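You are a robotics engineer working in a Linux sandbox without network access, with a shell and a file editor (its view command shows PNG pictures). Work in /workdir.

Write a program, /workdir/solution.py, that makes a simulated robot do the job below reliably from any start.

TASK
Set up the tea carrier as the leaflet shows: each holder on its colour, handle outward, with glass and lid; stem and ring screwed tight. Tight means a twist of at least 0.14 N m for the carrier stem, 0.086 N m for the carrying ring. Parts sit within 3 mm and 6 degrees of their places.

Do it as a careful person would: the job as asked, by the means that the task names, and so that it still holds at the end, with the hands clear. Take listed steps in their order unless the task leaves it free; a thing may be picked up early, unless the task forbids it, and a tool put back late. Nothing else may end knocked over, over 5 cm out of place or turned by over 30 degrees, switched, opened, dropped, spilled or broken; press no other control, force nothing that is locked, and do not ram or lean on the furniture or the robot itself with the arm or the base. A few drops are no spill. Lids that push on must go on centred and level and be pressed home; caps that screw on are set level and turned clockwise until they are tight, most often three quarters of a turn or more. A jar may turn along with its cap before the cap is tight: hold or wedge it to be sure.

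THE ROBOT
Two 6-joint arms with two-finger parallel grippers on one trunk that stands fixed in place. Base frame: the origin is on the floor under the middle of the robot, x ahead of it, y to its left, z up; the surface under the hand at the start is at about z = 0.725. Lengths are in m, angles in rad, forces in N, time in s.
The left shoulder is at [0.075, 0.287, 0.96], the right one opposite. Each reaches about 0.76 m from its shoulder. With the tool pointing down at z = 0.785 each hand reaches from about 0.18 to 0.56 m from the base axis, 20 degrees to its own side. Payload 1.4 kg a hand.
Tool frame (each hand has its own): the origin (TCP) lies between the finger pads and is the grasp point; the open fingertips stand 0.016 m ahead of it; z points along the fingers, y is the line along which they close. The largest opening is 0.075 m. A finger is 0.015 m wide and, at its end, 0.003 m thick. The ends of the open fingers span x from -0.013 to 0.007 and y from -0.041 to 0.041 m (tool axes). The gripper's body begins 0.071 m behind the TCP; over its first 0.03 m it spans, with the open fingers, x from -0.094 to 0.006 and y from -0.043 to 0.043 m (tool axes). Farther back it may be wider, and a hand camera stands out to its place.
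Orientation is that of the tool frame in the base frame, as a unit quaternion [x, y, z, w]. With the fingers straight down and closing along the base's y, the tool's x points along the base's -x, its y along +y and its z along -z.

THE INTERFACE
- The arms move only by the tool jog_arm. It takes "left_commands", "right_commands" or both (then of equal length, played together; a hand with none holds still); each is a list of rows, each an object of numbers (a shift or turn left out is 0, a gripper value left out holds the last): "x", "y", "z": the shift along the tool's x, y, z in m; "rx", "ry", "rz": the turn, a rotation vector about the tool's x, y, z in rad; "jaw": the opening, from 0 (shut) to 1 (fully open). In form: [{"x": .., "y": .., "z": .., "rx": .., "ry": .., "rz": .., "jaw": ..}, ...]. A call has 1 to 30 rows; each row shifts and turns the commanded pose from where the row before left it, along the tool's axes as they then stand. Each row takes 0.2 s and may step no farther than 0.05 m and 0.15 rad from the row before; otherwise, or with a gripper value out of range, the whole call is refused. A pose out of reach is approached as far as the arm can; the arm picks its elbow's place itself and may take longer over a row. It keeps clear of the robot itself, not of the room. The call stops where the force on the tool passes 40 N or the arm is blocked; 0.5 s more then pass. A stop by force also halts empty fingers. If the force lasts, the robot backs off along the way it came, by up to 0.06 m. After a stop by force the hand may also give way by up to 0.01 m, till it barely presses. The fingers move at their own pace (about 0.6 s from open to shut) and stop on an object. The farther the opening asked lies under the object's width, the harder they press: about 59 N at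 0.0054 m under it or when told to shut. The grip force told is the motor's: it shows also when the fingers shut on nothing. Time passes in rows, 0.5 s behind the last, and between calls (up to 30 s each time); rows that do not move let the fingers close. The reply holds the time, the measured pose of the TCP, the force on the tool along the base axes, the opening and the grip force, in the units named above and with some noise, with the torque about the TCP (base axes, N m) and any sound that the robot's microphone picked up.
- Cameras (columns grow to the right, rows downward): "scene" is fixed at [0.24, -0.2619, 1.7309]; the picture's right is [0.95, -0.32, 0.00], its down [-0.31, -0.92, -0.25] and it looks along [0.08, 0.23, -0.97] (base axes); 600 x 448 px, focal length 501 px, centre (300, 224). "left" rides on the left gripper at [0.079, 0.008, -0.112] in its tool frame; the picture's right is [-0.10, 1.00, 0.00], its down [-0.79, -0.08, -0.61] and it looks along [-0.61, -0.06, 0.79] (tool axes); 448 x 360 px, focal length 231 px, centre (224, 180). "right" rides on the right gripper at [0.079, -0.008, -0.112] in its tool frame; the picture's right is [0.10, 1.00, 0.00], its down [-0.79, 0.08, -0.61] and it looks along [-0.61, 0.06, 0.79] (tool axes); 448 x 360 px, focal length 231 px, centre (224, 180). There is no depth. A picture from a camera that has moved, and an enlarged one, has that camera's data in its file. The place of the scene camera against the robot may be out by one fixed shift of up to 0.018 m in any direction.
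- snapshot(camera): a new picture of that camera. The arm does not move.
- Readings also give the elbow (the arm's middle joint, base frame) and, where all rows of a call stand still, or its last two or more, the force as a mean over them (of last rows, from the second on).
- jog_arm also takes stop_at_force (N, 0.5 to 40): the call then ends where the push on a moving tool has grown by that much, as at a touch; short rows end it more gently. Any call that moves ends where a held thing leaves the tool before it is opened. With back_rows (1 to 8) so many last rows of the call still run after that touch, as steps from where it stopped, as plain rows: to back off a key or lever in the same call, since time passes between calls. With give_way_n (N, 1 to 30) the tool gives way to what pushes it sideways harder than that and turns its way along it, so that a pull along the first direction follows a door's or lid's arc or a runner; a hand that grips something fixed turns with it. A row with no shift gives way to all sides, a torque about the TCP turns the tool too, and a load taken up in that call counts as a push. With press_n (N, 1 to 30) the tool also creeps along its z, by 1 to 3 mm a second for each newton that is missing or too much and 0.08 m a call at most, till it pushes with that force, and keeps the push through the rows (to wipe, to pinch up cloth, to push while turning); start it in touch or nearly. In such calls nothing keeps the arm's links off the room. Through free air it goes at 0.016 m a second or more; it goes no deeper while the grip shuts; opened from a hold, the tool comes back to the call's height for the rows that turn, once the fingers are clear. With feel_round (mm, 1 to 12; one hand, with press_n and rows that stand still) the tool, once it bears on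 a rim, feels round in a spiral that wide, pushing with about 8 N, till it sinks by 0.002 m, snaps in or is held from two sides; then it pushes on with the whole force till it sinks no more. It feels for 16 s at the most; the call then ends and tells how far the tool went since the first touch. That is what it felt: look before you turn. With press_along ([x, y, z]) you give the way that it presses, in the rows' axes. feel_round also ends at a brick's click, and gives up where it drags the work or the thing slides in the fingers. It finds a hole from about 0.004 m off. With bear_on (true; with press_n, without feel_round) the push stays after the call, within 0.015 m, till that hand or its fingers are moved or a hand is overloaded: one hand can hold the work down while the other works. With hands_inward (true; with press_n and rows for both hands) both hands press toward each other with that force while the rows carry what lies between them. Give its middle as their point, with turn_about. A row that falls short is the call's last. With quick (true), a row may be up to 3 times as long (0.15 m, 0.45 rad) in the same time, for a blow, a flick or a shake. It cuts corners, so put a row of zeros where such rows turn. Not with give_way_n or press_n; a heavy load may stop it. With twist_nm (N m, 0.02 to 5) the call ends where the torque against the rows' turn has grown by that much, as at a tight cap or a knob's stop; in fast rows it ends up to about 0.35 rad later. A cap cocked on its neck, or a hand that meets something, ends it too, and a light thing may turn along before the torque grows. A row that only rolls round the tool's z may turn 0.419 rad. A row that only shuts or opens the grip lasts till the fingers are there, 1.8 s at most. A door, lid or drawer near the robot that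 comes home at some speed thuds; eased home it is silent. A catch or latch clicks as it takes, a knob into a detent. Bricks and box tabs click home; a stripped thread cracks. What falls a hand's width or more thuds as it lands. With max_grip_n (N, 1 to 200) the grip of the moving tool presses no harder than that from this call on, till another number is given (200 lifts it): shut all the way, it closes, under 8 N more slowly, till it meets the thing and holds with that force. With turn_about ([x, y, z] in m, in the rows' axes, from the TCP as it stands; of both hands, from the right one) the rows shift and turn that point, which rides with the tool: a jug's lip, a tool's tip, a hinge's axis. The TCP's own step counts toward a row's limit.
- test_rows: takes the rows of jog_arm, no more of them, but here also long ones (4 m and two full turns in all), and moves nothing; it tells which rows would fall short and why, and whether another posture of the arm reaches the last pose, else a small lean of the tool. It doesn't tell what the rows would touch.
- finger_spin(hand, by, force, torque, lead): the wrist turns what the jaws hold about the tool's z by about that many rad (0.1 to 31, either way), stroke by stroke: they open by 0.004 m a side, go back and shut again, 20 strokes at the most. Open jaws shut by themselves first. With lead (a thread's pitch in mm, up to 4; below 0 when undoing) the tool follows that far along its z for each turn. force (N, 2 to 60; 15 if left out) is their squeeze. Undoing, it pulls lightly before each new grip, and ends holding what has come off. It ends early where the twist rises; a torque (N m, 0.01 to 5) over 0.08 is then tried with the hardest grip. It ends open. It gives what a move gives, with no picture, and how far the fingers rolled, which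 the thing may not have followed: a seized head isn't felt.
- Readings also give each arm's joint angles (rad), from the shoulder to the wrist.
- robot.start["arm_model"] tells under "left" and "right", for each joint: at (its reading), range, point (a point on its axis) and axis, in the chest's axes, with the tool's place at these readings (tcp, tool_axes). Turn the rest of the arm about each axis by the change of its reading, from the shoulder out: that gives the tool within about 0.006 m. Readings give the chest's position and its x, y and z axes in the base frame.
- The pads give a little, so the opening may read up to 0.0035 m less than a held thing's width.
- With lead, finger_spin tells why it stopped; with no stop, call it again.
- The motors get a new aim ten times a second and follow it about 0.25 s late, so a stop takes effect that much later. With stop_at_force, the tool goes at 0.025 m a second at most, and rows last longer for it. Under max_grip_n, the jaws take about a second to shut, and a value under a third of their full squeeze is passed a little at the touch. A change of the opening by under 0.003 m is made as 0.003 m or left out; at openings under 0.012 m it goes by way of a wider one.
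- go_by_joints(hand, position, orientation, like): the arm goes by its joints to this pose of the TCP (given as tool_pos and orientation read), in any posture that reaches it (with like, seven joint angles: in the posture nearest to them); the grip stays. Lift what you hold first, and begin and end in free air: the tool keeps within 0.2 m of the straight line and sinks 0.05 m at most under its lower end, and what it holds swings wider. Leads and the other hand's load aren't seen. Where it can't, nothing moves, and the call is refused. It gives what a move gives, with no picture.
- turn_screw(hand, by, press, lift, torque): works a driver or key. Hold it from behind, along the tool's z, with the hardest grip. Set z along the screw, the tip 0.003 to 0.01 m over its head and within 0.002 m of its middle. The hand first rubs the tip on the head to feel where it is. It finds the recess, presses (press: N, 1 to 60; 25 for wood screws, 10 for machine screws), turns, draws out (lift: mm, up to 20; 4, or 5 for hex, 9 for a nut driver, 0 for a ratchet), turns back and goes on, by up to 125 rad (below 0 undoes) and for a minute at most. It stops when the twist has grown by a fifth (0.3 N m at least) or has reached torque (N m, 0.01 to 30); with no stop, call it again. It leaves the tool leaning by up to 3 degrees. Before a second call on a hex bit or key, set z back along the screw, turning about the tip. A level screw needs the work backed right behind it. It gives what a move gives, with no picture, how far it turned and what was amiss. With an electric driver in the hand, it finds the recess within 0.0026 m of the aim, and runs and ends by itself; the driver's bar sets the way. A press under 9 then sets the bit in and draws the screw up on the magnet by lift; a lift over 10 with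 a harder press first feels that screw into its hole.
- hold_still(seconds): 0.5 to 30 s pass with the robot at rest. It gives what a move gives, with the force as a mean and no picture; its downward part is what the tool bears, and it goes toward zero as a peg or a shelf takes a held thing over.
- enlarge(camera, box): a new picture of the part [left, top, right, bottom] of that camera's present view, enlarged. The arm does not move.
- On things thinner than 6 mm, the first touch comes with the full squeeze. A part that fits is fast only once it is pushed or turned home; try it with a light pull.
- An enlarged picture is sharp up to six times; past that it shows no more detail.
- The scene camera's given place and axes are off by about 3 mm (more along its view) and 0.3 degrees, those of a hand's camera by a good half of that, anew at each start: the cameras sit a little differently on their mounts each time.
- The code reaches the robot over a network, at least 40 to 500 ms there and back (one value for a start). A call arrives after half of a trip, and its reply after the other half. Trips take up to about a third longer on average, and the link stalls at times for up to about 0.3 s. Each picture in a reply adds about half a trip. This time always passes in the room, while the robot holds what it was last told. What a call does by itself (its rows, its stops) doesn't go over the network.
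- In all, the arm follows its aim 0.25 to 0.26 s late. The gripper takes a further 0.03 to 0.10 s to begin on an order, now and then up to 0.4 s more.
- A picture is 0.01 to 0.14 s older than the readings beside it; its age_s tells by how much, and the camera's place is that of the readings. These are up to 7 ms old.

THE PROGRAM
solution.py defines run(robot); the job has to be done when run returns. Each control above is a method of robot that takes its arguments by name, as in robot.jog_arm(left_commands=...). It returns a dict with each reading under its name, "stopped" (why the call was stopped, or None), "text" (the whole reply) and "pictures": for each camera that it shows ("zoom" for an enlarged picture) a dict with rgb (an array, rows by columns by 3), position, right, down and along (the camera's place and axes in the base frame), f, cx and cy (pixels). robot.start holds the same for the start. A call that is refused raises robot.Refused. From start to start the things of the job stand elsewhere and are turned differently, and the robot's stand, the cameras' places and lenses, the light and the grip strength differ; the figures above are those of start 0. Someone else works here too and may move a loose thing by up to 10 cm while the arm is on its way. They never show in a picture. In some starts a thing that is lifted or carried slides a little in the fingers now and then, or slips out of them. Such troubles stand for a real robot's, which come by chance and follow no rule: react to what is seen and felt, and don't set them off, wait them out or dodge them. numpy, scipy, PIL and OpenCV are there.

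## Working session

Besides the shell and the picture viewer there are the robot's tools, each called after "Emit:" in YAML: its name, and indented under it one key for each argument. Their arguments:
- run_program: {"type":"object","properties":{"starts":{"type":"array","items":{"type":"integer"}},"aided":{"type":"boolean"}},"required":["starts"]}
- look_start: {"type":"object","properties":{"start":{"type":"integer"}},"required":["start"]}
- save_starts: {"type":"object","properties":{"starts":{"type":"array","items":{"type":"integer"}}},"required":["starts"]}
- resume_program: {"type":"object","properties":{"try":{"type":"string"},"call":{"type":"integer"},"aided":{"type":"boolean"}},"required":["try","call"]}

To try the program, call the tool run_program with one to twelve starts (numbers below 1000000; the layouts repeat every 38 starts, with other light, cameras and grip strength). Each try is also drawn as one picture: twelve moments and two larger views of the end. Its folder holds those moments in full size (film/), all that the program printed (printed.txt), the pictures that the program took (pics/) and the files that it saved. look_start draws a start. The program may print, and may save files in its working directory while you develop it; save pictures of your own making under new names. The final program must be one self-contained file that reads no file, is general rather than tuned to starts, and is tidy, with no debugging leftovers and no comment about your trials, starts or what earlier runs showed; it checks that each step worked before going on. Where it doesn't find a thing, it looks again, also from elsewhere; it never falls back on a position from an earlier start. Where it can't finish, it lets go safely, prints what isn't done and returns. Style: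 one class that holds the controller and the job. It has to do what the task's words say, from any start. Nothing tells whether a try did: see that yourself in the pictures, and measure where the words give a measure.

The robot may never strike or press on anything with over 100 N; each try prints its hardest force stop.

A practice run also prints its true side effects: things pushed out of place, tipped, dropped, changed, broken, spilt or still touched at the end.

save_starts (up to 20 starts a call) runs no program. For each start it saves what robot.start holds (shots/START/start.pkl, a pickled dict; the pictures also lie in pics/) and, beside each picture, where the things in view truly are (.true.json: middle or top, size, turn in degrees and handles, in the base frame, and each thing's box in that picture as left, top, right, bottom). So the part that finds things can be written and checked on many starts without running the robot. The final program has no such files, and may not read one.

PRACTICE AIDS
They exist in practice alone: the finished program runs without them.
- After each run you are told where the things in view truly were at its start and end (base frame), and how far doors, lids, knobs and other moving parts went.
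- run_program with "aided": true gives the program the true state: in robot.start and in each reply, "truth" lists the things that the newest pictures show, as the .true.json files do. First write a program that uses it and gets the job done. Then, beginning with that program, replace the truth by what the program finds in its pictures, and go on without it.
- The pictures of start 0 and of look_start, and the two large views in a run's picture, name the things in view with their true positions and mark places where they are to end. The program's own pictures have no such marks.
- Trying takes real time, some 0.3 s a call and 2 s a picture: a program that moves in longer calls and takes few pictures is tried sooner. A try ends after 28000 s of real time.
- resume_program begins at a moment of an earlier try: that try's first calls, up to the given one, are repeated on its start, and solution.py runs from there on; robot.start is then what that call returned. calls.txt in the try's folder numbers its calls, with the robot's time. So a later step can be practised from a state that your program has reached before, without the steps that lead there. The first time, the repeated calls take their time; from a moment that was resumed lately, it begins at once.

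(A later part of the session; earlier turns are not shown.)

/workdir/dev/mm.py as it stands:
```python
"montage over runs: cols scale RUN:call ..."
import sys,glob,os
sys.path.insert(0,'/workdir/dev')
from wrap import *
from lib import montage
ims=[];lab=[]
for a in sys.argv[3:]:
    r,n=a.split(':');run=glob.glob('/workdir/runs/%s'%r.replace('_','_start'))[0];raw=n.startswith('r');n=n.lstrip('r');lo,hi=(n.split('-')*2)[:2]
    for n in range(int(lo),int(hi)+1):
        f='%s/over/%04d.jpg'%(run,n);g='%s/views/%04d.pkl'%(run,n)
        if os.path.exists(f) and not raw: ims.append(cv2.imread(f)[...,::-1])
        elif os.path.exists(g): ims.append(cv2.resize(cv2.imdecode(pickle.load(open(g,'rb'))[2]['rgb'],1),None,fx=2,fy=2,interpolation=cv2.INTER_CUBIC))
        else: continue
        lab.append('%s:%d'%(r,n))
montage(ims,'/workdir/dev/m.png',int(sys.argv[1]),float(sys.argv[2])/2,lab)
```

```bash
cd /workdir && awk '$1>=655 && $1<=684' runs/028_start4/log.txt | cut -c1-230; sed -n '655,672p' runs/028_start4/calls.txt | cut -c1-220; cat src/f_moving.py
```

```text
655 t1291   twist [0.03, 0.05, 0.35] [-0.2, 0.3, 0.4] 27.2 [  0.38   2.87 133.46]
658 t1293 READINGS [0.35, 0.36, 0.31, 0.3]
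660 t1294 follow 660 [1211, 1231] 0.4s tray:0.75 [ 0.3 -0.3 -0.1] holder:0.78 [ 0.3 -0.2 -0.1] holder:0.66 [ 0.2 -0.5 -0. ] holder:0.50 [ 0.4 -0.5 -0.1] holder:0.54 [ 0.4 -0.3 -0.1] glass:0.59 [ 0.3 -0.1 -0.1] glass:0.66 [ 0.1 -0.
660 t1294 STROKE 8 stem 0.72 [0.1 0.1 8.3] [  0.   -0.2 -21.3] [ 395.1 -109.2  724.9] [  0.   -0.  175.7]
662 t1297 follow 662 [1473, 1473] 0.4s tray:0.76 [-0.3 -0.4  0.3] holder:0.83 [-0.3 -0.3  0.3] holder:0.76 [-0.4 -0.4  0.3] holder:0.56 [-0.3 -0.4  0.2] holder:0.55 [-0.3 -0.4  0.3] glass:0.56 [-0.4 -0.4  0.3] glass:0.46 [-0.3 -0.
662 t1297 JUDGED stem True 0.68 [0.1 0.1 0.1] [  0.   -0.2 -21.3] 0.05
665 t1305 follow 665 [0, 194] 2.6s holder:0.29 [ -2.2 -17.3  -0.1] glass:0.39 [ -2.2 -17.4  -0.1] glass:0.23 [  1.4 -10.   -0.1]
668 t1312 follow 668 [0, 0] 1.4s 
668 t1312 MISHAP the tray is not where it was
673 t1326 follow 673 [208, 380, 396, 377, 397, 195, 304, 0, 201, 0, 276, 273, 228, 364] 0.5s tray:0.70 [ 2.  -8.5  0.3]
678 t1342 follow 678 [1562, 1562] 1.6s tray:0.72 [-1.1  0.3  0.1] holder:0.51 [-1.1  0.3  0.2] holder:0.69 [-1.1  0.3  0.1] holder:0.60 [-1.2  0.3  0.1] holder:0.50 [-1.1  0.2 -0. ] glass:0.56 [-1.1  0.3  0.2] glass:0.51 [-1.1  0.
681 t1351 follow 681 [1538, 1573] 2.1s tray:0.74 [-1.3 -0.3 -0.4] holder:0.62 [-1.3 -0.3 -0.4] holder:0.58 [-1.2 -0.3 -0.2] holder:0.38 [-1.2 -0.3 -0.3] holder:0.38 [-1.2 -0.3 -0.5] glass:0.47 [-1.3 -0.3 -0.4] glass:0.52 [-1.2 -0.
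683 t1357 follow 683 [1613, 1614] 1.8s tray:0.79 [ 0.7 -1.2  0.1] holder:0.66 [ 0.8 -1.1 -0. ] holder:0.73 [ 0.6 -1.   0.1] holder:0.51 [ 0.4 -1.2  0.2] holder:0.46 [ 0.6 -1.4  0.2] glass:0.50 [ 0.8 -1.1 -0. ] glass:0.57 [ 0.6 -1.
683 t1357 JUDGED stem True 0.82 [-0.1  0.1 -0. ] [ -0.1   0.  -21.3] 0.04
683 t1357 CHECKPOINT bowl
683 t1357 PLAN bowl left 0.5328776940531055 seat 25.000000000000004
655 1290.6 s jog_arm
656 1291.5 s jog_arm
657 1292.3 s jog_arm
658 1293.2 s jog_arm
659 1294.2 s jog_arm
660 1294.4 s enlarge
661 1297.0 s jog_arm
662 1297.1 s enlarge
663 1299.0 s jog_arm
664 1304.7 s jog_arm
665 1304.8 s enlarge
666 1308.4 s jog_arm
667 1311.7 s jog_arm
668 1311.8 s enlarge
669 1314.5 s jog_arm
670 1318.9 s jog_arm
671 1320.4 s jog_arm
672 1326.5 s jog_arm
    # ------------------------------------------------------------ moving

    def true_joints(self, arm, tool=None):
        """The arm's true joint angles, now or for tool poses."""
        if tool is None:
            return arm.joints + arm.terms @ self.state[arm.slot]
        return joints_for(inv(self.pose(arm.parent)) @ tool)

    def tool_at(self, arm, joints):
        return self.pose(arm.parent) @ links(joints)[..., -1, :, :]

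    def limits(self, arm):
        offsets = self.state[arm.slot][:6]
        return np.maximum(JOINT_LOW + offsets, JOINT_LOW - [1, 1, 0.1, 1, 1, 1]) + 0.035, JOINT_HIGH + offsets - 0.035

    def slack(self, arm, joints):
        """How far the joints are within their limits."""
        low, high = self.limits(arm)
        return np.minimum(joints - low, high - joints).min(-1)

    def obstacles(self, *but):
        """The solids of all known things that no hand holds."""
        left_out = [id(thing) for thing in but + tuple(arm.held for arm in self.arms)]
        return [Item(pose=pose @ solid.pose, half=solid.half) for thing in self.known() if id(thing) not in left_out
                for pose in [self.pose(thing)] for solid in SOLIDS[thing.kind]]

    def clearance(self, arm, joints, opening, obstacles, load=None):
        """Least gap between the arm, with its load, and the table or the obstacles, for each row of joints."""
        chain = self.pose(arm.parent) @ links(joints)
        balls = gripper_balls(opening)
        if load is not None:
            points = moved(self.pose(load, arm), surface_points(SOLIDS[load.kind]))
            balls = np.vstack([balls, np.c_[points, np.zeros(len(points))]])
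        points = moved(chain[:, -1], balls[:, :3])
        heights = points[..., 2] - TABLE + 0.012 * (balls[:, 3] == 0)
        gaps = np.minimum(distance_to(obstacles + STAND, points), heights) - balls[:, 3]
        forearm = np.linspace(chain[:, 2, :3, 3], chain[:, 3, :3, 3], 7, axis=1)
        return np.minimum(gaps.min(1), distance_to(obstacles, forearm).min(1) - 0.045)

    def jog(self, arm, path, opening=None, still=1, **options):
        """Takes the arm through rows of true joint angles. Returns why it stopped, if it did."""
        aims = []
        for joints in path:
            read = joints - arm.terms @ self.state[arm.slot]
            aims.append(arm.parent.pose @ links(joints - self.error_terms(arm, read) @ self.state[arm.slot])[-1])
        rows = []
        for start, end in zip([arm.reading] + aims, aims):
            step = change_between(np.eye(4), inv(start) @ end)
            count = int(max(norm(step[:3]) / 0.048, norm(step[3:]) / 0.145)) + 1
            rows += [dict(zip(("x", "y", "z", "rx", "ry", "rz"), (step / count).tolist())) for _ in range(count)]
        rows += [{"x": 0.0} for _ in range(still)]
        if opening is not None:
            rows[0]["jaw"] = float(np.clip(opening / WIDEST, 0, 1))
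        for first in range(0, len(rows), 30):
            self.note(self.robot.jog_arm(**{arm.name + "_commands": rows[first:first + 30]}, **options))
            if self.reply["stopped"]:
                break
        return self.reply["stopped"]

    def move(self, arm, path, **options):
        if self.jog(arm, path, **options):
            raise RuntimeError("the %s arm was stopped: %s" % (arm.name, self.reply["stopped"]))

    def line(self, arm, goal, step=0.015):
        """Joint rows along the straight line from where the tool is to the goal."""
        start = self.pose(arm)
        change = change_between(start, goal)
        count = int(max(norm(change[:3]) / step, norm(change[3:]) / 0.1)) + 1
        return self.true_joints(arm, np.array([nudged(start, change * (k + 1) / count) for k in range(count)]))

    def through(self, arm, stations):
        """Joint rows that pass the stations, evenly and with short steps of the tool."""
        rows = []
        for start, end in zip(stations, stations[1:]):
            tools = self.tool_at(arm, np.linspace(start, end, 5))
            length = norm(np.diff(tools[:, :3, 3], axis=0), axis=1).sum()
            rows += list(np.linspace(start, end, int(max(length / 0.025, abs(end - start).max() / 0.11)) + 2)[1:])
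        return np.array(rows)

    def low_way(self, arm, ends, obstacles):
        """Stations between two postures, along which the load stays as low as the things beneath it allow."""
        first, last = self.tool_at(arm, ends)[:, :3, 3]
        count = int(max(norm((last - first)[:2]) / 0.02, abs(ends[1] - ends[0]).max() / 0.15)) + 3
        tools = self.tool_at(arm, np.linspace(*ends, count))
        tools[:, :3, 3] = np.linspace(first, last, count)
        heights = self.clearance_below(arm, tools)
        aside, height = np.array(list(product(np.linspace(-0.06, 0.06, 7), np.arange(LOW, max(heights.max(), 0.11) + 0.04, 0.013)))).T
        offsets = np.outer(aside, unit(np.cross(UP, last - first))) + np.outer(height, UP)
        joints = self.true_joints(arm, shift(offsets - heights[:, None, None] * UP) @ tools[:, None])
        gaps = self.clearance(arm, joints.reshape(-1, 6), arm.opening, obstacles, arm.held).reshape(count, -1)
        costs = height + 20 * np.maximum(0.02 - gaps, 0) + 9 * (self.slack(arm, joints) < 0)
        costs[[0, -1]] += 99 * abs(aside) + 3 * abs(height - heights[[0, -1], None])
        steps, origins = 60 * ((offsets[:, None] - offsets) ** 2).sum(-1), []
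        for k in range(1, count):
            origins.append((costs[k - 1] + steps).argmin(1))
            costs[k] += (costs[k - 1] + steps).min(1)
        cells = [costs[-1].argmin()]
        for origin in origins[::-1]:
            cells.insert(0, origin[cells[0]])
        self.say("  low", (height[cells] * 1e3).round().astype(int), (aside[cells] * 100).round().astype(int), round(gaps[range(count), cells].min() * 1e3)) #DEV
        return joints[range(count), cells]

    def route(self, arm, goal):
        """A free way to the goal's joint angles: low with a load, else up, across and down, else bent at random."""
        start, obstacles = self.true_joints(arm), self.obstacles()
        ends = np.array([start, goal])
        least = min(self.clearance(arm, ends, arm.opening, obstacles, arm.held).min() - 2 * MM, 0.012)

        def judged(stations):
            stations = np.clip(stations, *self.limits(arm))
            rows = self.through(arm, [start, *stations, goal])
            gaps = self.clearance(arm, np.vstack([rows, (rows[1:] + rows[:-1]) / 2]), arm.opening, obstacles, arm.held)
            cost = (np.maximum(0.025 - gaps, 0) ** 2).sum() * 1e4 + 3e3 * max(least - gaps.min(), 0) + 0.05 * len(rows)
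            return Item(stations=stations, rows=rows, cost=cost, gap=gaps.min())

        tools = self.tool_at(arm, ends)
        heights, ways = self.clearance_below(arm, tools), [self.low_way(arm, ends, obstacles)] if arm.held else []
        if heights.min() > 0.1 or norm(tools[0, :2, 3] - tools[1, :2, 3]) < 0.04:
            ways.append(np.array([(start + goal) / 2]))
        for back, height in product((0, 0.06, 0.14), (0.085, 0.11, 0.14, 0.2, 0.25)):
            raised = shift(np.outer(np.maximum(height - heights, 0), UP)) @ tools
            ways.append(self.true_joints(arm, np.r_[raised, shift(-back * heading(ends[:, 0])) @ raised][[0, 2, 3, 1]]))
        best = judged(ways[0])
        for count in range(1, 500):
            if best.gap > least:
                break
            bend = self.random.normal(0, 0.15, best.stations.shape) * (self.random.random(best.stations.shape) < 0.15)
            best = min(best, judged(ways[count] if count < len(ways) else best.stations + bend), key=lambda way: way.cost)
        if count > len(ways) or (arm.held and count > 1): self.say("ROUTE", count, best.gap, least) #DEV
        if best.gap < min(least, 3 * MM):
            raise RuntimeError("no free way for the %s arm" % arm.name)
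        return best.rows

    def clearance_below(self, arm, tools):
        """Height over the table of the lowest point of the gripper and its load."""
        points = gripper_balls(arm.opening)
        lowest = (moved(tools, points[:, :3])[..., 2] - points[:, 3]).min(-1)
        if arm.held:
            load = moved(self.pose(arm.held, arm), surface_points(SOLIDS[arm.held.kind]))
            lowest = np.minimum(lowest, moved(tools, load)[..., 2].min(-1))
        return lowest - TABLE

    def travel(self, arm, goal, opening=0.0):
        """Goes to the goal's joint angles, once the other arm is out of the way. An empty hand opens that far."""
        for other in self.arms:
            if other is not arm:
                self.park(other)
        arm.parked = False
        if not arm.held and abs(arm.opening - opening) > 3 * MM:
            self.jog(arm, [], opening)
        self.move(arm, self.route(arm, goal))

    def park(self, arm):
        if not arm.parked:
            outward = np.sign(SHOULDERS[arm.name][1]) * 0.9
            rest = shift(SHOULDERS[arm.name] + 0.25 * heading(outward) + 0.06 * UP) @ pointing(outward, 0)
            self.jog(arm, self.route(arm, self.true_joints(arm, rest)), still=0)
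            arm.parked = True

    def vantages(self, arm, point, distances, lowest=0.1):
        """Postures from which the camera sees the point past the fingers, with the view's slant and length."""
        toward = bearing(point - SHOULDERS[arm.name])
        yaw, tilt, distance = np.array(list(product(toward + np.linspace(-1.8, 1.8, 13), np.arange(-0.45, 1, 0.15), distances))).T
        tools = pointing(yaw, tilt)
        sight = tools[:, :3, :3] @ SIGHT
        tools = shift(point - distance[:, None] * sight) @ tools @ shift(-arm.camera.pose[:3, 3])
        joints = self.true_joints(arm, tools)
        keep = (self.slack(arm, joints) > 0.05) & (self.clearance_below(arm, tools) > lowest)
        if keep.any():
            keep[keep] = self.clearance(arm, joints[keep], arm.opening, self.obstacles(), arm.held) > 0.025
        return Item(joints=joints[keep], tools=tools[keep], sight=sight[keep], slant=np.arccos(-sight[keep, 2]), distance=distance[keep])

    def look_at(self, arm, point, breadth):
        """A view, from where the arm is, that shows about that breadth round the point."""
        whole = Item(pose=self.pose(arm.camera), f=arm.lens.f, centre=arm.lens.centre)
        pixels = project(whole, point + breadth / 2 * np.r_[np.eye(3), -np.eye(3)])
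        zoom = min((arm.lens.size / np.ptp(pixels, axis=0)).min(), 6)
        return self.picture(arm, (pixels.min(0) + pixels.max(0)) / 2, zoom)
```

```bash
cd /workdir && cat src/g_survey.py; python dev/mm.py 3 0.9 028_4:l662-668 2>&1 | tail -3; ls runs/028_start4/pics | grep -E "^0?66[0-9]"
```

```text
    # ------------------------------------------------------------ finding things

    def overview(self, arm, point):
        """A view from high above of the table round the point."""
        options = self.vantages(arm, point, (0.33, 0.38, 0.43, 0.5), lowest=0.22)
        cost = options.slant + 0.3 * abs(options.joints[:, 5]) + 3 * options.distance + 99 * (options.tools[:, 0, 3] > 0.5)
        if not len(cost) or cost.min() > 99:
            return None
        self.travel(arm, options.joints[cost.argmin()])
        whole = Item(pose=self.pose(arm.camera), f=arm.lens.f, centre=arm.lens.centre)
        return self.picture(arm, project(whole, point), 2)

    def views_round(self, point, count):
        """Yields views of a point from sides as different as can be, by the arm that is nearer."""
        arm = min(self.arms, key=lambda arm: norm(point - SHOULDERS[arm.name]))
        options, sights = self.vantages(arm, point, (0.33, 0.38, 0.44), lowest=0.2), [-UP]
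        for _ in range(min(count, len(options.joints))):
            apart = norm(options.sight[:, None] - sights, axis=2).min(1)
            best = np.argmax(apart - 1.5 * np.maximum(options.slant - 0.45, 0) - options.distance)
            sights.append(options.sight[best])
            self.travel(arm, options.joints[best])
            yield self.look_at(arm, point, 0.25)

    def on_tray(self):
        return [thing for thing in self.known() if thing is self.tray or thing.parent is self.tray]

    def find_tray(self, arm):
        """Finds the tray by its red, green and blue sockets, and corrects the arm's estimate on it."""
        spots = [(0.4, 0), (0.28, 0), (0.52, 0), (0.4, -0.2), (0.4, 0.2), (0.25, -0.2), (0.25, 0.2)]
        for x, y in ([self.pose(self.tray)[:2, 3]] if self.tray.found else []) + spots:
            view = self.overview(arm, np.array([x, y, TABLE]))
            pose = view and tray_by_colour(view)
            if pose is None:
                continue
            saved = self.state.copy(), self.covariance.copy()
            if not self.tray.found:
                self.reset(self.tray, None, pose, spreads(30, 0.2, 0.1, 10))
            self.suggest(self.tray, arm.camera, pose, spreads(4, 20, 10, 4))
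            if self.follow(view, [self.tray], self.tray, np.zeros(6), 12, 0):
                self.tray.found = True
                return
            self.state, self.covariance = saved
        raise RuntimeError("the tray was not found")

    def calibrate(self, arm):
        """Looks at the tray from postures as different as can be."""
        visited, good = [self.true_joints(arm)], 0
        while good < 7:
            if len(visited) > 14:
                raise RuntimeError("the %s camera does not show the tray" % arm.name)
            middle = self.pose(self.tray)[:3, 3]
            options = self.vantages(arm, middle, (0.3, 0.34, 0.4), lowest=0.21)
            apart = norm((options.joints[:, None] - visited) * [2, 1, 1, 1, 2, 0.6], axis=2).min(1)
            apart -= 2 * np.maximum(apart - 0.4 - 0.4 * good, 0) + 9 * (options.tools[:, 0, 3] > 0.5) + 9 * (options.slant > 0.8)
            visited.append(options.joints[apart.argmax()])
            self.travel(arm, visited[-1])
            good += self.follow(self.look_at(arm, middle, 0.25), [self.tray], self.tray, np.zeros(6), 12, 0)

    def survey(self):
        """Looks over the whole table for the leaflet and the parts."""
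        views, low, high = [], np.array([0.1, -0.6]), np.array([0.86, 0.6])
        for arm in self.arms:
            for k, y in enumerate(np.sign(SHOULDERS[arm.name][1]) * np.array([0.085, 0.285, 0.485])):
                views += [self.overview(arm, np.array([x, y, TABLE])) for x in (0.22, 0.39, 0.56, 0.73)[::(-1) ** k]]
        views = [view for view in views if view]
        foot = leaflet_foot(from_above(views, low, high, 0)[0], low, self.pose(self.tray)[:3, 3])
        if foot is not None:
            self.leaflet.pose, self.leaflet.found = foot, True
        self.recognise(views, self.parts, low, high, 0.3)
        for part in self.parts:
            part.found = part.merit > 0.5
        self.footings = [self.pose(thing)[:2, 3] for thing in self.known() if thing is not self.leaflet]

    def evidence(self, views, part, poses):
        """The one of several poses close together at which the views show the part best, and how well they do."""
        total, count = np.zeros(len(poses)), np.full(len(poses), 30)
        corners = moved(poses[0], surface_points(SOLIDS[part.kind]))
        for view in views:
            if sample(view.free, project(view, corners)).mean() > 0.25:
                screens, scale = self.screens(view, part, poses[0]), view.f / norm(poses[0][:3, 3] - view.pose[:3, 3])
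                for k, pose in enumerate(poses):
                    edges = edges_in_view(view, part.kind, pose, screens)
                    if len(edges.points) >= 15:
                        total[k] += len(edges.points) * best_offset(view, *pixels_of(view, edges, pose), MM * scale)[1]
                        count[k] += len(edges.points)
        best = np.argmax(total - 0.3 * count)
        return Item(pose=poses[best], merit=total[best] / count[best])

    def register(self, part, pose, spread):
        """Notes a part as found at a pose in the room."""
        part.found, part.grip = True, LYING_RING if part is self.ring and pose[2, 2] < 0.7 else GRIPS[part.kind]
        self.reset(part, None, pose, spread)

    def recognise(self, views, parts, low, high, least):
        """Looks in the views for parts as they stand on the table between two corners. Their merit tells how they fit."""
        levels = {}
        for part in sorted(parts, key=lambda part: list(LOOKS).index(part.kind)):
            look, part.merit = LOOKS[part.kind], 0.0
            levels = {z: levels.get(z) or from_above(views, low, high, z * MM) for z in {z for _, z in look.circles}}
            coat = cv2.filter2D(painted(levels[look.coat[1]][0], part.paint), -1, circle_kernel(look.coat[0])[0])
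            score = sum(circle_score(levels[z][1], r) for r, z in look.circles) / len(look.circles) * np.minimum(0.2 + 1.3 * coat, 1)
            others = self.obstacles(self.block if part is self.stem else part)
            taken = distance_to(others, level_grid(low, high, 4 * MM, 5 * MM)) < 0.012
            score[cv2.resize(taken.astype(np.uint8), None, fx=4, fy=4)[:score.shape[0], :score.shape[1]] > 0] = 0
            for cell in peaks(score, 4, 12):
                if score[cell[::-1]] > max(0.15, 0.7 * score.max()):
                    fit = self.evidence(views, part, shift(np.r_[low + MM * np.array(cell), TABLE]) @ ATTITUDES.get(part.kind, TURNS[:1]))
                    merit = (2 * fit.merit + score[cell[::-1]]) / 3
                    self.say(part.name, cell, score[cell[::-1]], merit) #DEV
                    if merit > max(part.merit, least):
                        part.merit = merit
                        self.register(part, fit.pose, spreads(3, 0.3, 0.3, 4) + spreads(0, 2, 3, 0) * (part.kind in THREADS))
            if part is self.stem and part.found:
                self.block.pose, self.block.found = shift(np.r_[moved(part.pose, 0.035 * UP)[:2], TABLE]), True

    def unexplained(self, view, part):
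        """The view without the leaflet's print and the edges of other things, and with a map of the part's paint."""
        edges = view.edges.copy()
        for thing in self.known():
            trace = thing is not part and thing.kind in SHAPES and self.trace(view, thing)
            if trace and len(trace.points) >= 15:
                pixels, normals = pixels_of(view, trace, self.pose(thing))
                pixels, along = pixels + best_offset(view, pixels, normals, 2)[0], 3.5 * normals[:, ::-1] * [-1, 1]
                cv2.polylines(edges, np.round(np.stack([pixels - along, pixels + along], 1)).astype(np.int32), False, (0, 0), 2)
        if self.leaflet.found:
            sheet = moved(self.pose(self.leaflet) @ LEAFLET_SLOPE, np.array(list(product((0.01, 0.15), (-0.2, 0.2), [0]))))
            cv2.fillConvexPoly(edges, cv2.convexHull(project(view, sheet).astype(np.int32)), (0, 0))
        paint = cv2.dilate(cv2.blur(painted(view.tone, part.paint), (5, 5)), np.ones((15, 15)))
        return Item(**{**vars(view), "edges": edges, "paint": np.maximum(paint, 0.4 * (part.paint == "clear"))})

    def seek(self, point):
        """Looks closely round a point on the table for the parts that were there or are missing, however they lie."""
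        point = np.r_[point[:2], TABLE]
        views = list(self.views_round(point + 0.02 * UP, 4))
        near = [part for part in self.parts if part.found and not part.done and norm(self.pose(part)[:2, 3] - point[:2]) < 0.09]
        parts = [part for part in near if self.evidence(views, part, [self.pose(part)]).merit < 0.62]
        parts += [part for part in self.parts if not part.found]
        for part in parts:
            part.found = False
        self.recognise(views, parts, point[:2] - 0.15, point[:2] + 0.15, 0.42)
        for part in parts:
            if part.merit < 0.56:
                bare = [self.unexplained(view, part) for view in views]
                for pose in fallen_poses(bare, part.kind, point, self.obstacles(part)) + [self.pose(self.tray) @ part.seat]:
                    fit = self.evidence(bare, part, pose @ TURNS[:None if part.kind == "holder" else 1])
                    self.say("FALLEN", part.name, brief(fit.pose), round(fit.merit, 2), round(part.merit, 2)) #DEV
                    if fit.merit > max(part.merit + 0.08, LEAST_FALLEN[part.kind]):
                        part.merit = fit.merit - 0.08
                        self.register(part, fit.pose, spreads(3, 3, 5, 5))
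            self.say("SOUGHT", part.name, part.found, round(part.merit, 2), brief(self.pose(part))) #DEV

    def find(self, part):
        """Seeks a part where it last was, and then all over the table."""
        last = self.pose(part)[:2, 3]
        spots = sorted(product((0.25, 0.42, 0.59, 0.75), np.linspace(-0.45, 0.45, 6)), key=lambda spot: norm(spot - last))
        for spot in [last] + spots:
            self.seek(spot)
            if part.found:
                return
        raise LookupError("the %s was not found" % part.name)

    for n in range(int(lo),int(hi)+1):
                   ~~~^^^^
ValueError: invalid literal for int() with base 10: 'l662'
```

```bash
cd /workdir && cat dev/mm.py; ls runs/028_start4 runs/028_start4/film; ls runs/028_start4/pics | tail -5; ls runs/028_start4/pics | wc -l
```

```text
"montage over runs: cols scale RUN:call ..."
import sys,glob,os
sys.path.insert(0,'/workdir/dev')
from wrap import *
from lib import montage
ims=[];lab=[]
for a in sys.argv[3:]:
    r,n=a.split(':');run=glob.glob('/workdir/runs/%s'%r.replace('_','_start'))[0];raw=n.startswith('r');n=n.lstrip('r');lo,hi=(n.split('-')*2)[:2]
    for n in range(int(lo),int(hi)+1):
        f='%s/over/%04d.jpg'%(run,n);g='%s/views/%04d.pkl'%(run,n)
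        if os.path.exists(f) and not raw: ims.append(cv2.imread(f)[...,::-1])
        elif os.path.exists(g): ims.append(cv2.resize(cv2.imdecode(pickle.load(open(g,'rb'))[2]['rgb'],1),None,fx=2,fy=2,interpolation=cv2.INTER_CUBIC))
        else: continue
        lab.append('%s:%d'%(r,n))
montage(ims,'/workdir/dev/m.png',int(sys.argv[1]),float(sys.argv[2])/2,lab)
runs/028_start4:
calls.txt
cp_bowl.pkl
cp_cover.pkl
cp_glass.pkl
cp_holder.pkl
cp_lid.pkl
cp_ring.pkl
cp_stem.pkl
film
film.png
log.txt
over
pics
printed.txt
solution.py
views

runs/028_start4/film:
00_0s.png
01_59s.png
02_114s.png
03_206s.png
04_301s.png
05_471s.png
06_661s.png
07_963s.png
08_1129s.png
09_1398s.png
10_1643s.png
11_2006s.png
977_zoom.png
987_zoom.json
987_zoom.png
997_zoom.json
997_zoom.png
494
```

```bash
cd /workdir && python dev/mm.py 3 1.0 028_4:r660-673
```

```text
(no output)
```

View /workdir/dev/m.png

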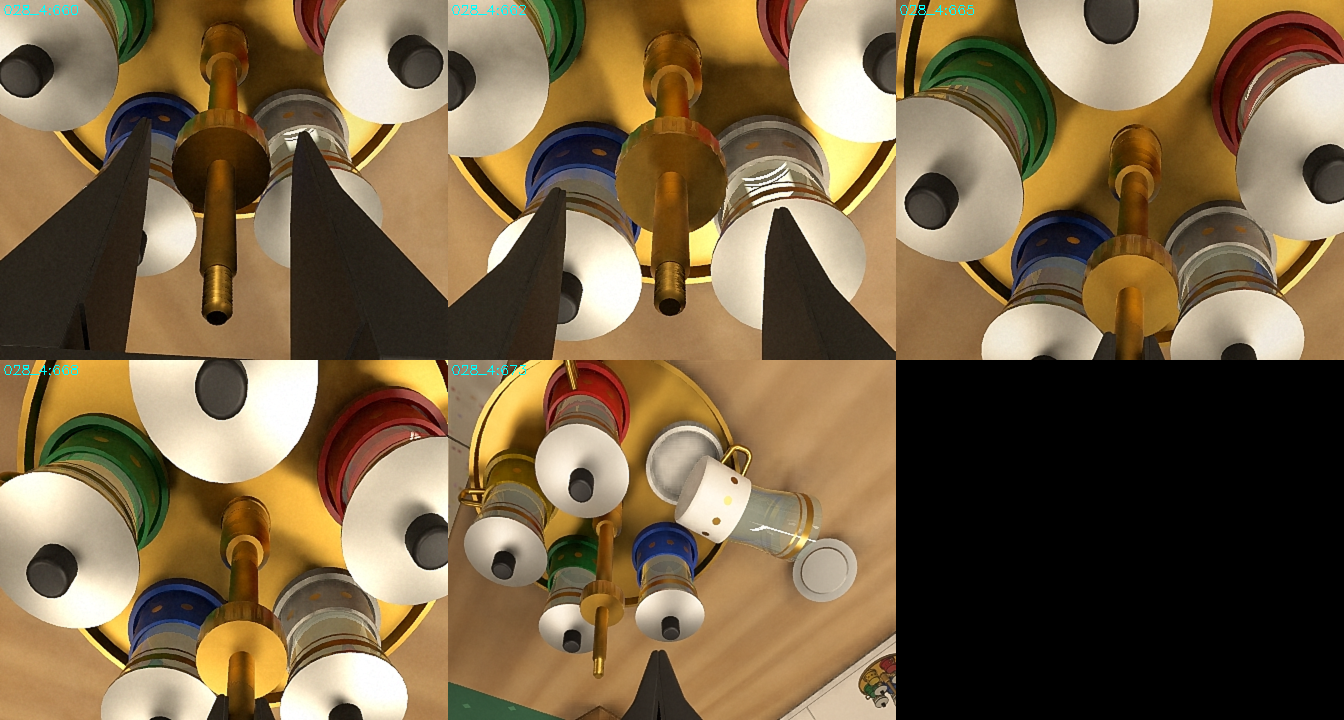

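```bash
cd /workdir && cat src/e_filter.py
```

```text
# ---------------------------------------------------------------- the job

def spreads(across, height, lean, yaw):
    """Standard deviations of a pose, from mm and degrees."""
    return np.array([across * MM, across * MM, height * MM, lean * DEGREE, lean * DEGREE, yaw * DEGREE])


# Spread of each joint's error: offset, give per N m, half its play, and what varies with posture.
JOINT_ERRORS = DEGREE * np.array([[1.5, 1.5, 1.5, 3.0, 3.0, 3.0], [0.0, 0.1, 0.15, 0.6, 0.6, 0.3],
                                  [0.15, 0.03, 0.03, 0.05, 0.1, 0.1], [0.04, 0.05, 0.07, 0.08, 0.08, 0.08]])
WIDEST = 0.075
ROUGH, FINE = (8, 6, 4, 3, 2, 1.5, 1, 1), (3, 2, 1.5, 1, 1)
SIGHT = np.array([-np.sin(0.28), 0, np.cos(0.28)])


class TeaCarrierJob:
    def __init__(self, robot):
        self.robot, self.random = robot, np.random.default_rng(0)
        self.state, self.covariance = np.zeros(0), np.zeros((0, 0))
        self.arms = [self.add_arm(name) for name in SHOULDERS]
        self.note(robot.start)
        for arm in self.arms:
            picture = robot.start["pictures"][arm.name]
            arm.lens = Item(f=picture["f"], centre=np.array([picture["cx"], picture["cy"]]),
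                            size=np.array(np.shape(picture["rgb"])[1::-1]))
            arm.camera = self.add_frame(arm, inv(arm.reading) @ camera_pose(picture), spreads(1.5, 1.5, 0.2, 0.2))
            arm.grip = self.add_frame(arm, np.eye(4), np.zeros(6))
        self.things, self.footings = [], []
        self.tray, self.leaflet, self.block = map(self.add_thing, ("tray", "leaflet", "block"))
        self.parts = []
        for kind, height in SEAT_HEIGHTS.items():
            seats = zip(COLOURS, SOCKETS) if kind in ("holder", "glass", "lid") else [(None, np.eye(4))]
            self.parts += [self.add_thing(kind, colour, shift(height * MM * UP) @ seat) for colour, seat in seats]
        self.stem, self.ring = self.parts[15], self.parts[18]

    # ------------------------------------------------------------ estimate

    def add_unknowns(self, spread):
        self.state = np.r_[self.state, 0 * spread]
        self.covariance = block_diag(self.covariance, np.diag(spread ** 2))
        return slice(len(self.state) - len(spread), len(self.state))

    def add_frame(self, parent, pose, spread, **more):
        return Item(parent=parent, pose=pose, slot=self.add_unknowns(spread), joints=None, **more)

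    def add_arm(self, name):
        return Item(name=name, parent=self.add_frame(None, shift(SHOULDERS[name]), spreads(4, 4, 0.3, 0.1)),
                    slot=self.add_unknowns(JOINT_ERRORS.ravel()), joints=None, play=np.zeros(6), held=None, parked=False)

    def add_thing(self, kind, colour=None, seat=None):
        thing = self.add_frame(None, shift((0.4, 0, TABLE)), np.zeros(6), kind=kind, seat=seat, grip=GRIPS.get(kind),
                               paint=kind in LOOKS and (LOOKS[kind].coat[2] or colour), found=False, done=False,
                               support=0.0, tries=0, name="%s for the %s place" % (kind, colour) if colour else kind)
        self.things.append(thing)
        return thing

    def known(self):
        return [thing for thing in self.things if thing.found]

    def reset(self, frame, parent, pose, spread):
        """Starts afresh on a frame's pose, which is given relative to the parent."""
        frame.parent, frame.pose = parent, pose
        self.state[frame.slot] = self.covariance[frame.slot] = self.covariance[:, frame.slot] = 0
        self.loosen(frame, spread)

    def loosen(self, frame, spread):
        self.covariance[frame.slot, frame.slot] += np.diag(spread ** 2)

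    @staticmethod
    def error_terms(arm, joints):
        return np.hstack([np.eye(6), np.diag(gravity_torques(joints)), np.diag(arm.play), np.eye(6)])

    def pose(self, frame, within=None):
        """A frame's pose in the room or within another frame. An arm's frame is its tool."""
        if frame is None:
            return np.eye(4)
        own = nudged(frame.pose, self.state[frame.slot]) if frame.joints is None else links(self.true_joints(frame))[-1]
        pose = self.pose(frame.parent) @ own
        return pose if within is None else inv(self.pose(within)) @ pose

    def twist_slope(self, frame):
        """How a frame's twist in the room depends on the unknowns."""
        if frame is None:
            return np.zeros((6, len(self.state)))
        above, slope = self.pose(frame.parent), self.twist_slope(frame.parent)
        if frame.joints is None:
            axes = above[:3, :3]
            slope[:, frame.slot] = np.block([[axes, np.cross(self.pose(frame)[:3, 3], axes.T).T], [0 * axes, axes]])
        else:
            slope[:, frame.slot] = joint_twists(above @ links(self.true_joints(frame))) @ frame.terms
        return slope

    def slope_between(self, frame, other):
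        """How the frame's shift and turn against the other depend on the unknowns."""
        slope = self.twist_slope(frame) - self.twist_slope(other)
        slope[:3] += np.cross(slope[3:].T, self.pose(frame)[:3, 3]).T
        return slope

    def suggest(self, frame, other, pose, spread):
        """Corrects the estimate by word that the frame, as judged from the other, has this pose in the room."""
        slope = self.slope_between(frame, other)
        link = self.covariance @ slope.T
        gain = link @ inv(slope @ link + np.diag(spread ** 2))
        self.state += gain @ change_between(self.pose(frame), pose)
        self.covariance -= gain @ link.T

    def note(self, reply):
        """Takes in the readings of a reply."""
        self.reply = reply
        for arm in self.arms:
            arm.reading = shift(reply[arm.name + "_tool_pos"])
            arm.reading[:3, :3] = Rotation.from_quat(reply[arm.name + "_orientation"]).as_matrix()
            arm.opening = reply[arm.name + "_opening"]
            joints = joints_for(inv(arm.parent.pose) @ arm.reading)
            step = joints - (joints if arm.joints is None else arm.joints)
            arm.play = np.clip(arm.play + step / [0.002, 0.01, 0.01, 0.01, 0.01, 0.01], -1, 1)
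            arm.joints, arm.terms = joints, self.error_terms(arm, joints)
            kept, varying = np.exp(-norm(step) / 0.3), np.arange(arm.slot.stop - 6, arm.slot.stop)
            self.state[varying] *= kept
            self.covariance[varying] *= kept
            self.covariance[:, varying] *= kept
            self.covariance[varying, varying] += (1 - kept ** 2) * JOINT_ERRORS[-1] ** 2

    # ------------------------------------------------------------ seeing

    def picture(self, arm, middle=None, zoom=1.0):
        """A view from the arm's camera, enlarged round the pixel middle."""
        if zoom < 1.1:
            return self.make_view(arm, self.robot.snapshot(camera=arm.name)["pictures"][arm.name])
        half = arm.lens.size / zoom / 2
        middle = np.clip(middle, half, arm.lens.size - half)
        reply = self.robot.enlarge(camera=arm.name, box=np.r_[middle - half, middle + half].tolist())
        return self.make_view(arm, reply["pictures"]["zoom"])

    def make_view(self, arm, picture):
        tone = cv2.GaussianBlur(np.sqrt(np.asarray(picture["rgb"], np.float32) / 255), (0, 0), 0.7)
        view = Item(arm=arm, tone=tone, f=picture["f"], centre=np.array([picture["cx"], picture["cy"]]) - 0.5,
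                    pose=self.pose(arm.camera, arm), free=np.zeros(tone.shape[:2], np.uint8))
        view.free[3:-3, 3:-3] = 1
        for hull in gripper_hulls(arm.opening):
            margins = np.vstack([hull + 1.5 * MM * side for side in np.r_[np.eye(3), -np.eye(3)]])
            cv2.fillConvexPoly(view.free, cv2.convexHull(project(view, margins).astype(np.int32)), 0)
        view.edges = edge_directions(tone, 0.008) * view.free[..., None]
        view.pose = self.pose(arm.camera)
        return view

    def screens(self, view, thing, pose):
        """The opaque bodies of other things that may stand between the camera and the thing at this pose."""
        eye, corners = view.pose[:3, 3], moved(pose, surface_points(SOLIDS[thing.kind]))
        bodies = [Item(**{**vars(body), "pose": place @ body.pose}) for other in self.known() if other is not thing
                  for place in [self.pose(other)] for body in SHAPES.get(other.kind, ()) if not body.clear]
        return [body for body in bodies if may_hide(body, corners, eye)]

    def trace(self, view, thing):
        pose = self.pose(thing)
        return Item(thing=thing, **vars(edges_in_view(view, thing.kind, pose, self.screens(view, thing, pose))))

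    def lay_over(self, view, trace):
        """Puts a trace where the present estimate has it in the picture."""
        trace.pose = self.pose(trace.thing)
        trace.slope = self.slope_between(trace.thing, view.arm.camera)
        trace.range = norm(trace.pose[:3, 3] - view.pose[:3, 3])
        trace.pixels, trace.normals = pixels_of(view, trace, trace.pose)

    def weigh(self, view, trace, offset, spread):
        """What the picture's edges tell about a trace's pose: information, pull, and the noise of the whole."""
        found, weight = nearest_edges(view, trace.pixels + offset, trace.normals, spread)
        trace.support = np.mean(weight * np.exp(-0.5 * found ** 2))
        weight = weight / np.hypot(1, found / spread) / (0.7 + spread)
        points = moved(trace.pose, trace.points)
        local = moved(inv(view.pose), points)
        gradient = np.c_[trace.normals, -(trace.normals * local[:, :2]).sum(1) / local[:, 2]] * view.f / local[:, 2:]
        gradient = gradient @ view.pose[:3, :3].T
        rows = np.c_[gradient, np.cross(points - trace.pose[:3, 3], gradient)] * weight[:, None]
        size = points.std(0).max() + MM
        depth = (trace.pose[:3, 3] - view.pose[:3, 3]) * 0.1 * MM / size
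        noise = np.diag(np.repeat([0.1 * MM, 0.15 * MM / size], 3) ** 2)
        noise[:3, :3] += np.outer(depth, depth)
        return rows.T @ rows, rows.T @ ((found + trace.normals @ offset) * weight), noise

    def guess(self, view, thing):
        """A random state that the estimate allows, as far as it bears on the thing's place in the view."""
        slope = self.slope_between(thing, view.arm.camera)
        link = self.covariance @ slope.T
        root = np.linalg.cholesky(slope @ link + 1e-8 * np.eye(6))
        return self.state + link @ inv(root.T) @ self.random.normal(0, 1.4, 6)

    def match(self, view, things, rounds, guess):
        """Corrects the estimate by a view, begun from a guess. Each thing's support tells how well it shows."""
        before, self.state = self.state, guess
        view.pose = self.pose(view.arm.camera)
        for thing in things:
            thing.support = 0.0
        traces = [trace for trace in (self.trace(view, thing) for thing in things) if len(trace.points) >= 15]
        for count, spread in enumerate(rounds if traces else ()):
            facts = []
            for trace in traces:
                self.lay_over(view, trace)
                offset = np.zeros(2)
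                if count == 0:
                    doubt = np.sqrt(np.trace(trace.slope[:3] @ self.covariance @ trace.slope[:3].T) / 2)
                    offset = best_offset(view, trace.pixels, trace.normals, doubt * view.f / trace.range + 0.5)[0]
                facts.append(self.weigh(view, trace, offset, spread))
            slope = np.vstack([trace.slope for trace in traces])
            informations, pulls, noises = zip(*facts)
            information, link = block_diag(*informations), self.covariance @ slope.T
            gain = link @ inv(np.eye(len(slope)) + information @ (slope @ link + block_diag(*noises)))
            self.state = before + gain @ (np.concatenate(pulls) + information @ slope @ (self.state - before))
            view.pose = self.pose(view.arm.camera)
        seen = [trace for trace in traces if trace.support > LEAST_SUPPORT[trace.thing.kind]]
        if not traces or len(seen) < len(traces):
            self.state = before
            traces.sort(key=lambda trace: trace.support / LEAST_SUPPORT[trace.thing.kind])
            return seen and self.match(view, [trace.thing for trace in traces[1:]], rounds, guess)
        covariance = self.covariance - gain @ information @ link.T
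        self.covariance = (covariance + covariance.T) / 2
        for trace in seen:
            trace.thing.support = trace.support
        return seen

    def fit_turn(self, view, part, span):
        """Turns a part about its round body, by up to span degrees, till its handle or hub lies on edges."""
        if not part.grip.body or not part.support:
            return
        rest, pose, scores = part.grip.rest, self.pose(part), []
        turns, screens = inv(rest) @ spin(2, np.arange(-span, span) * DEGREE) @ rest, self.screens(view, part, pose)
        for row in turns.reshape(-1, 10, 4, 4):
            edges = edges_in_view(view, part.kind, pose @ row[5], screens)
            outer = norm(moved(rest, edges.points)[:, :2], axis=1) > part.grip.body
            edges = Item(points=edges.points[outer], tangents=edges.tangents[outer])
            scores += [agreement(view, *pixels_of(view, edges, pose @ turn)) for turn in row]
        self.scores = np.array(scores) #DEV
        if max(scores) > max(0.38, 1.1 * scores[span]):
            self.say("  turned", part.name, np.argmax(scores) - span, round(max(scores), 2), round(scores[span], 2)) #DEV
            part.pose = part.pose @ turns[np.argmax(scores)]

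    def follow(self, view, things, frame, spread, guesses, doubt=0.12):
        """Matches things that ride on a frame which may have shifted by about spread. Returns whether any shows.

        An outline can lock on the wrong edges, so the match is also begun from so many random guesses."""
        state, covariance, outcomes = self.state, self.covariance, []
        for count in range(2 + guesses):
            self.state, self.covariance, share = state.copy(), covariance.copy(), min(count, 1)
            self.loosen(frame, share * spread)
            seen = self.match(view, things, ROUGH if count else FINE, self.guess(view, things[0]) if count > 1 else state)
            outcomes.append(Item(worth=sum(trace.support * len(trace.points) for trace in seen) * (1 - doubt * share),
                                 state=self.state, covariance=self.covariance, supports=[thing.support for thing in things]))
        best = max(outcomes, key=lambda outcome: outcome.worth)
        self.state, self.covariance = best.state, best.covariance
        view.pose = self.pose(view.arm.camera)
        for thing, support in zip(things, best.supports):
            thing.support = support
        return best.worth > 0
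```

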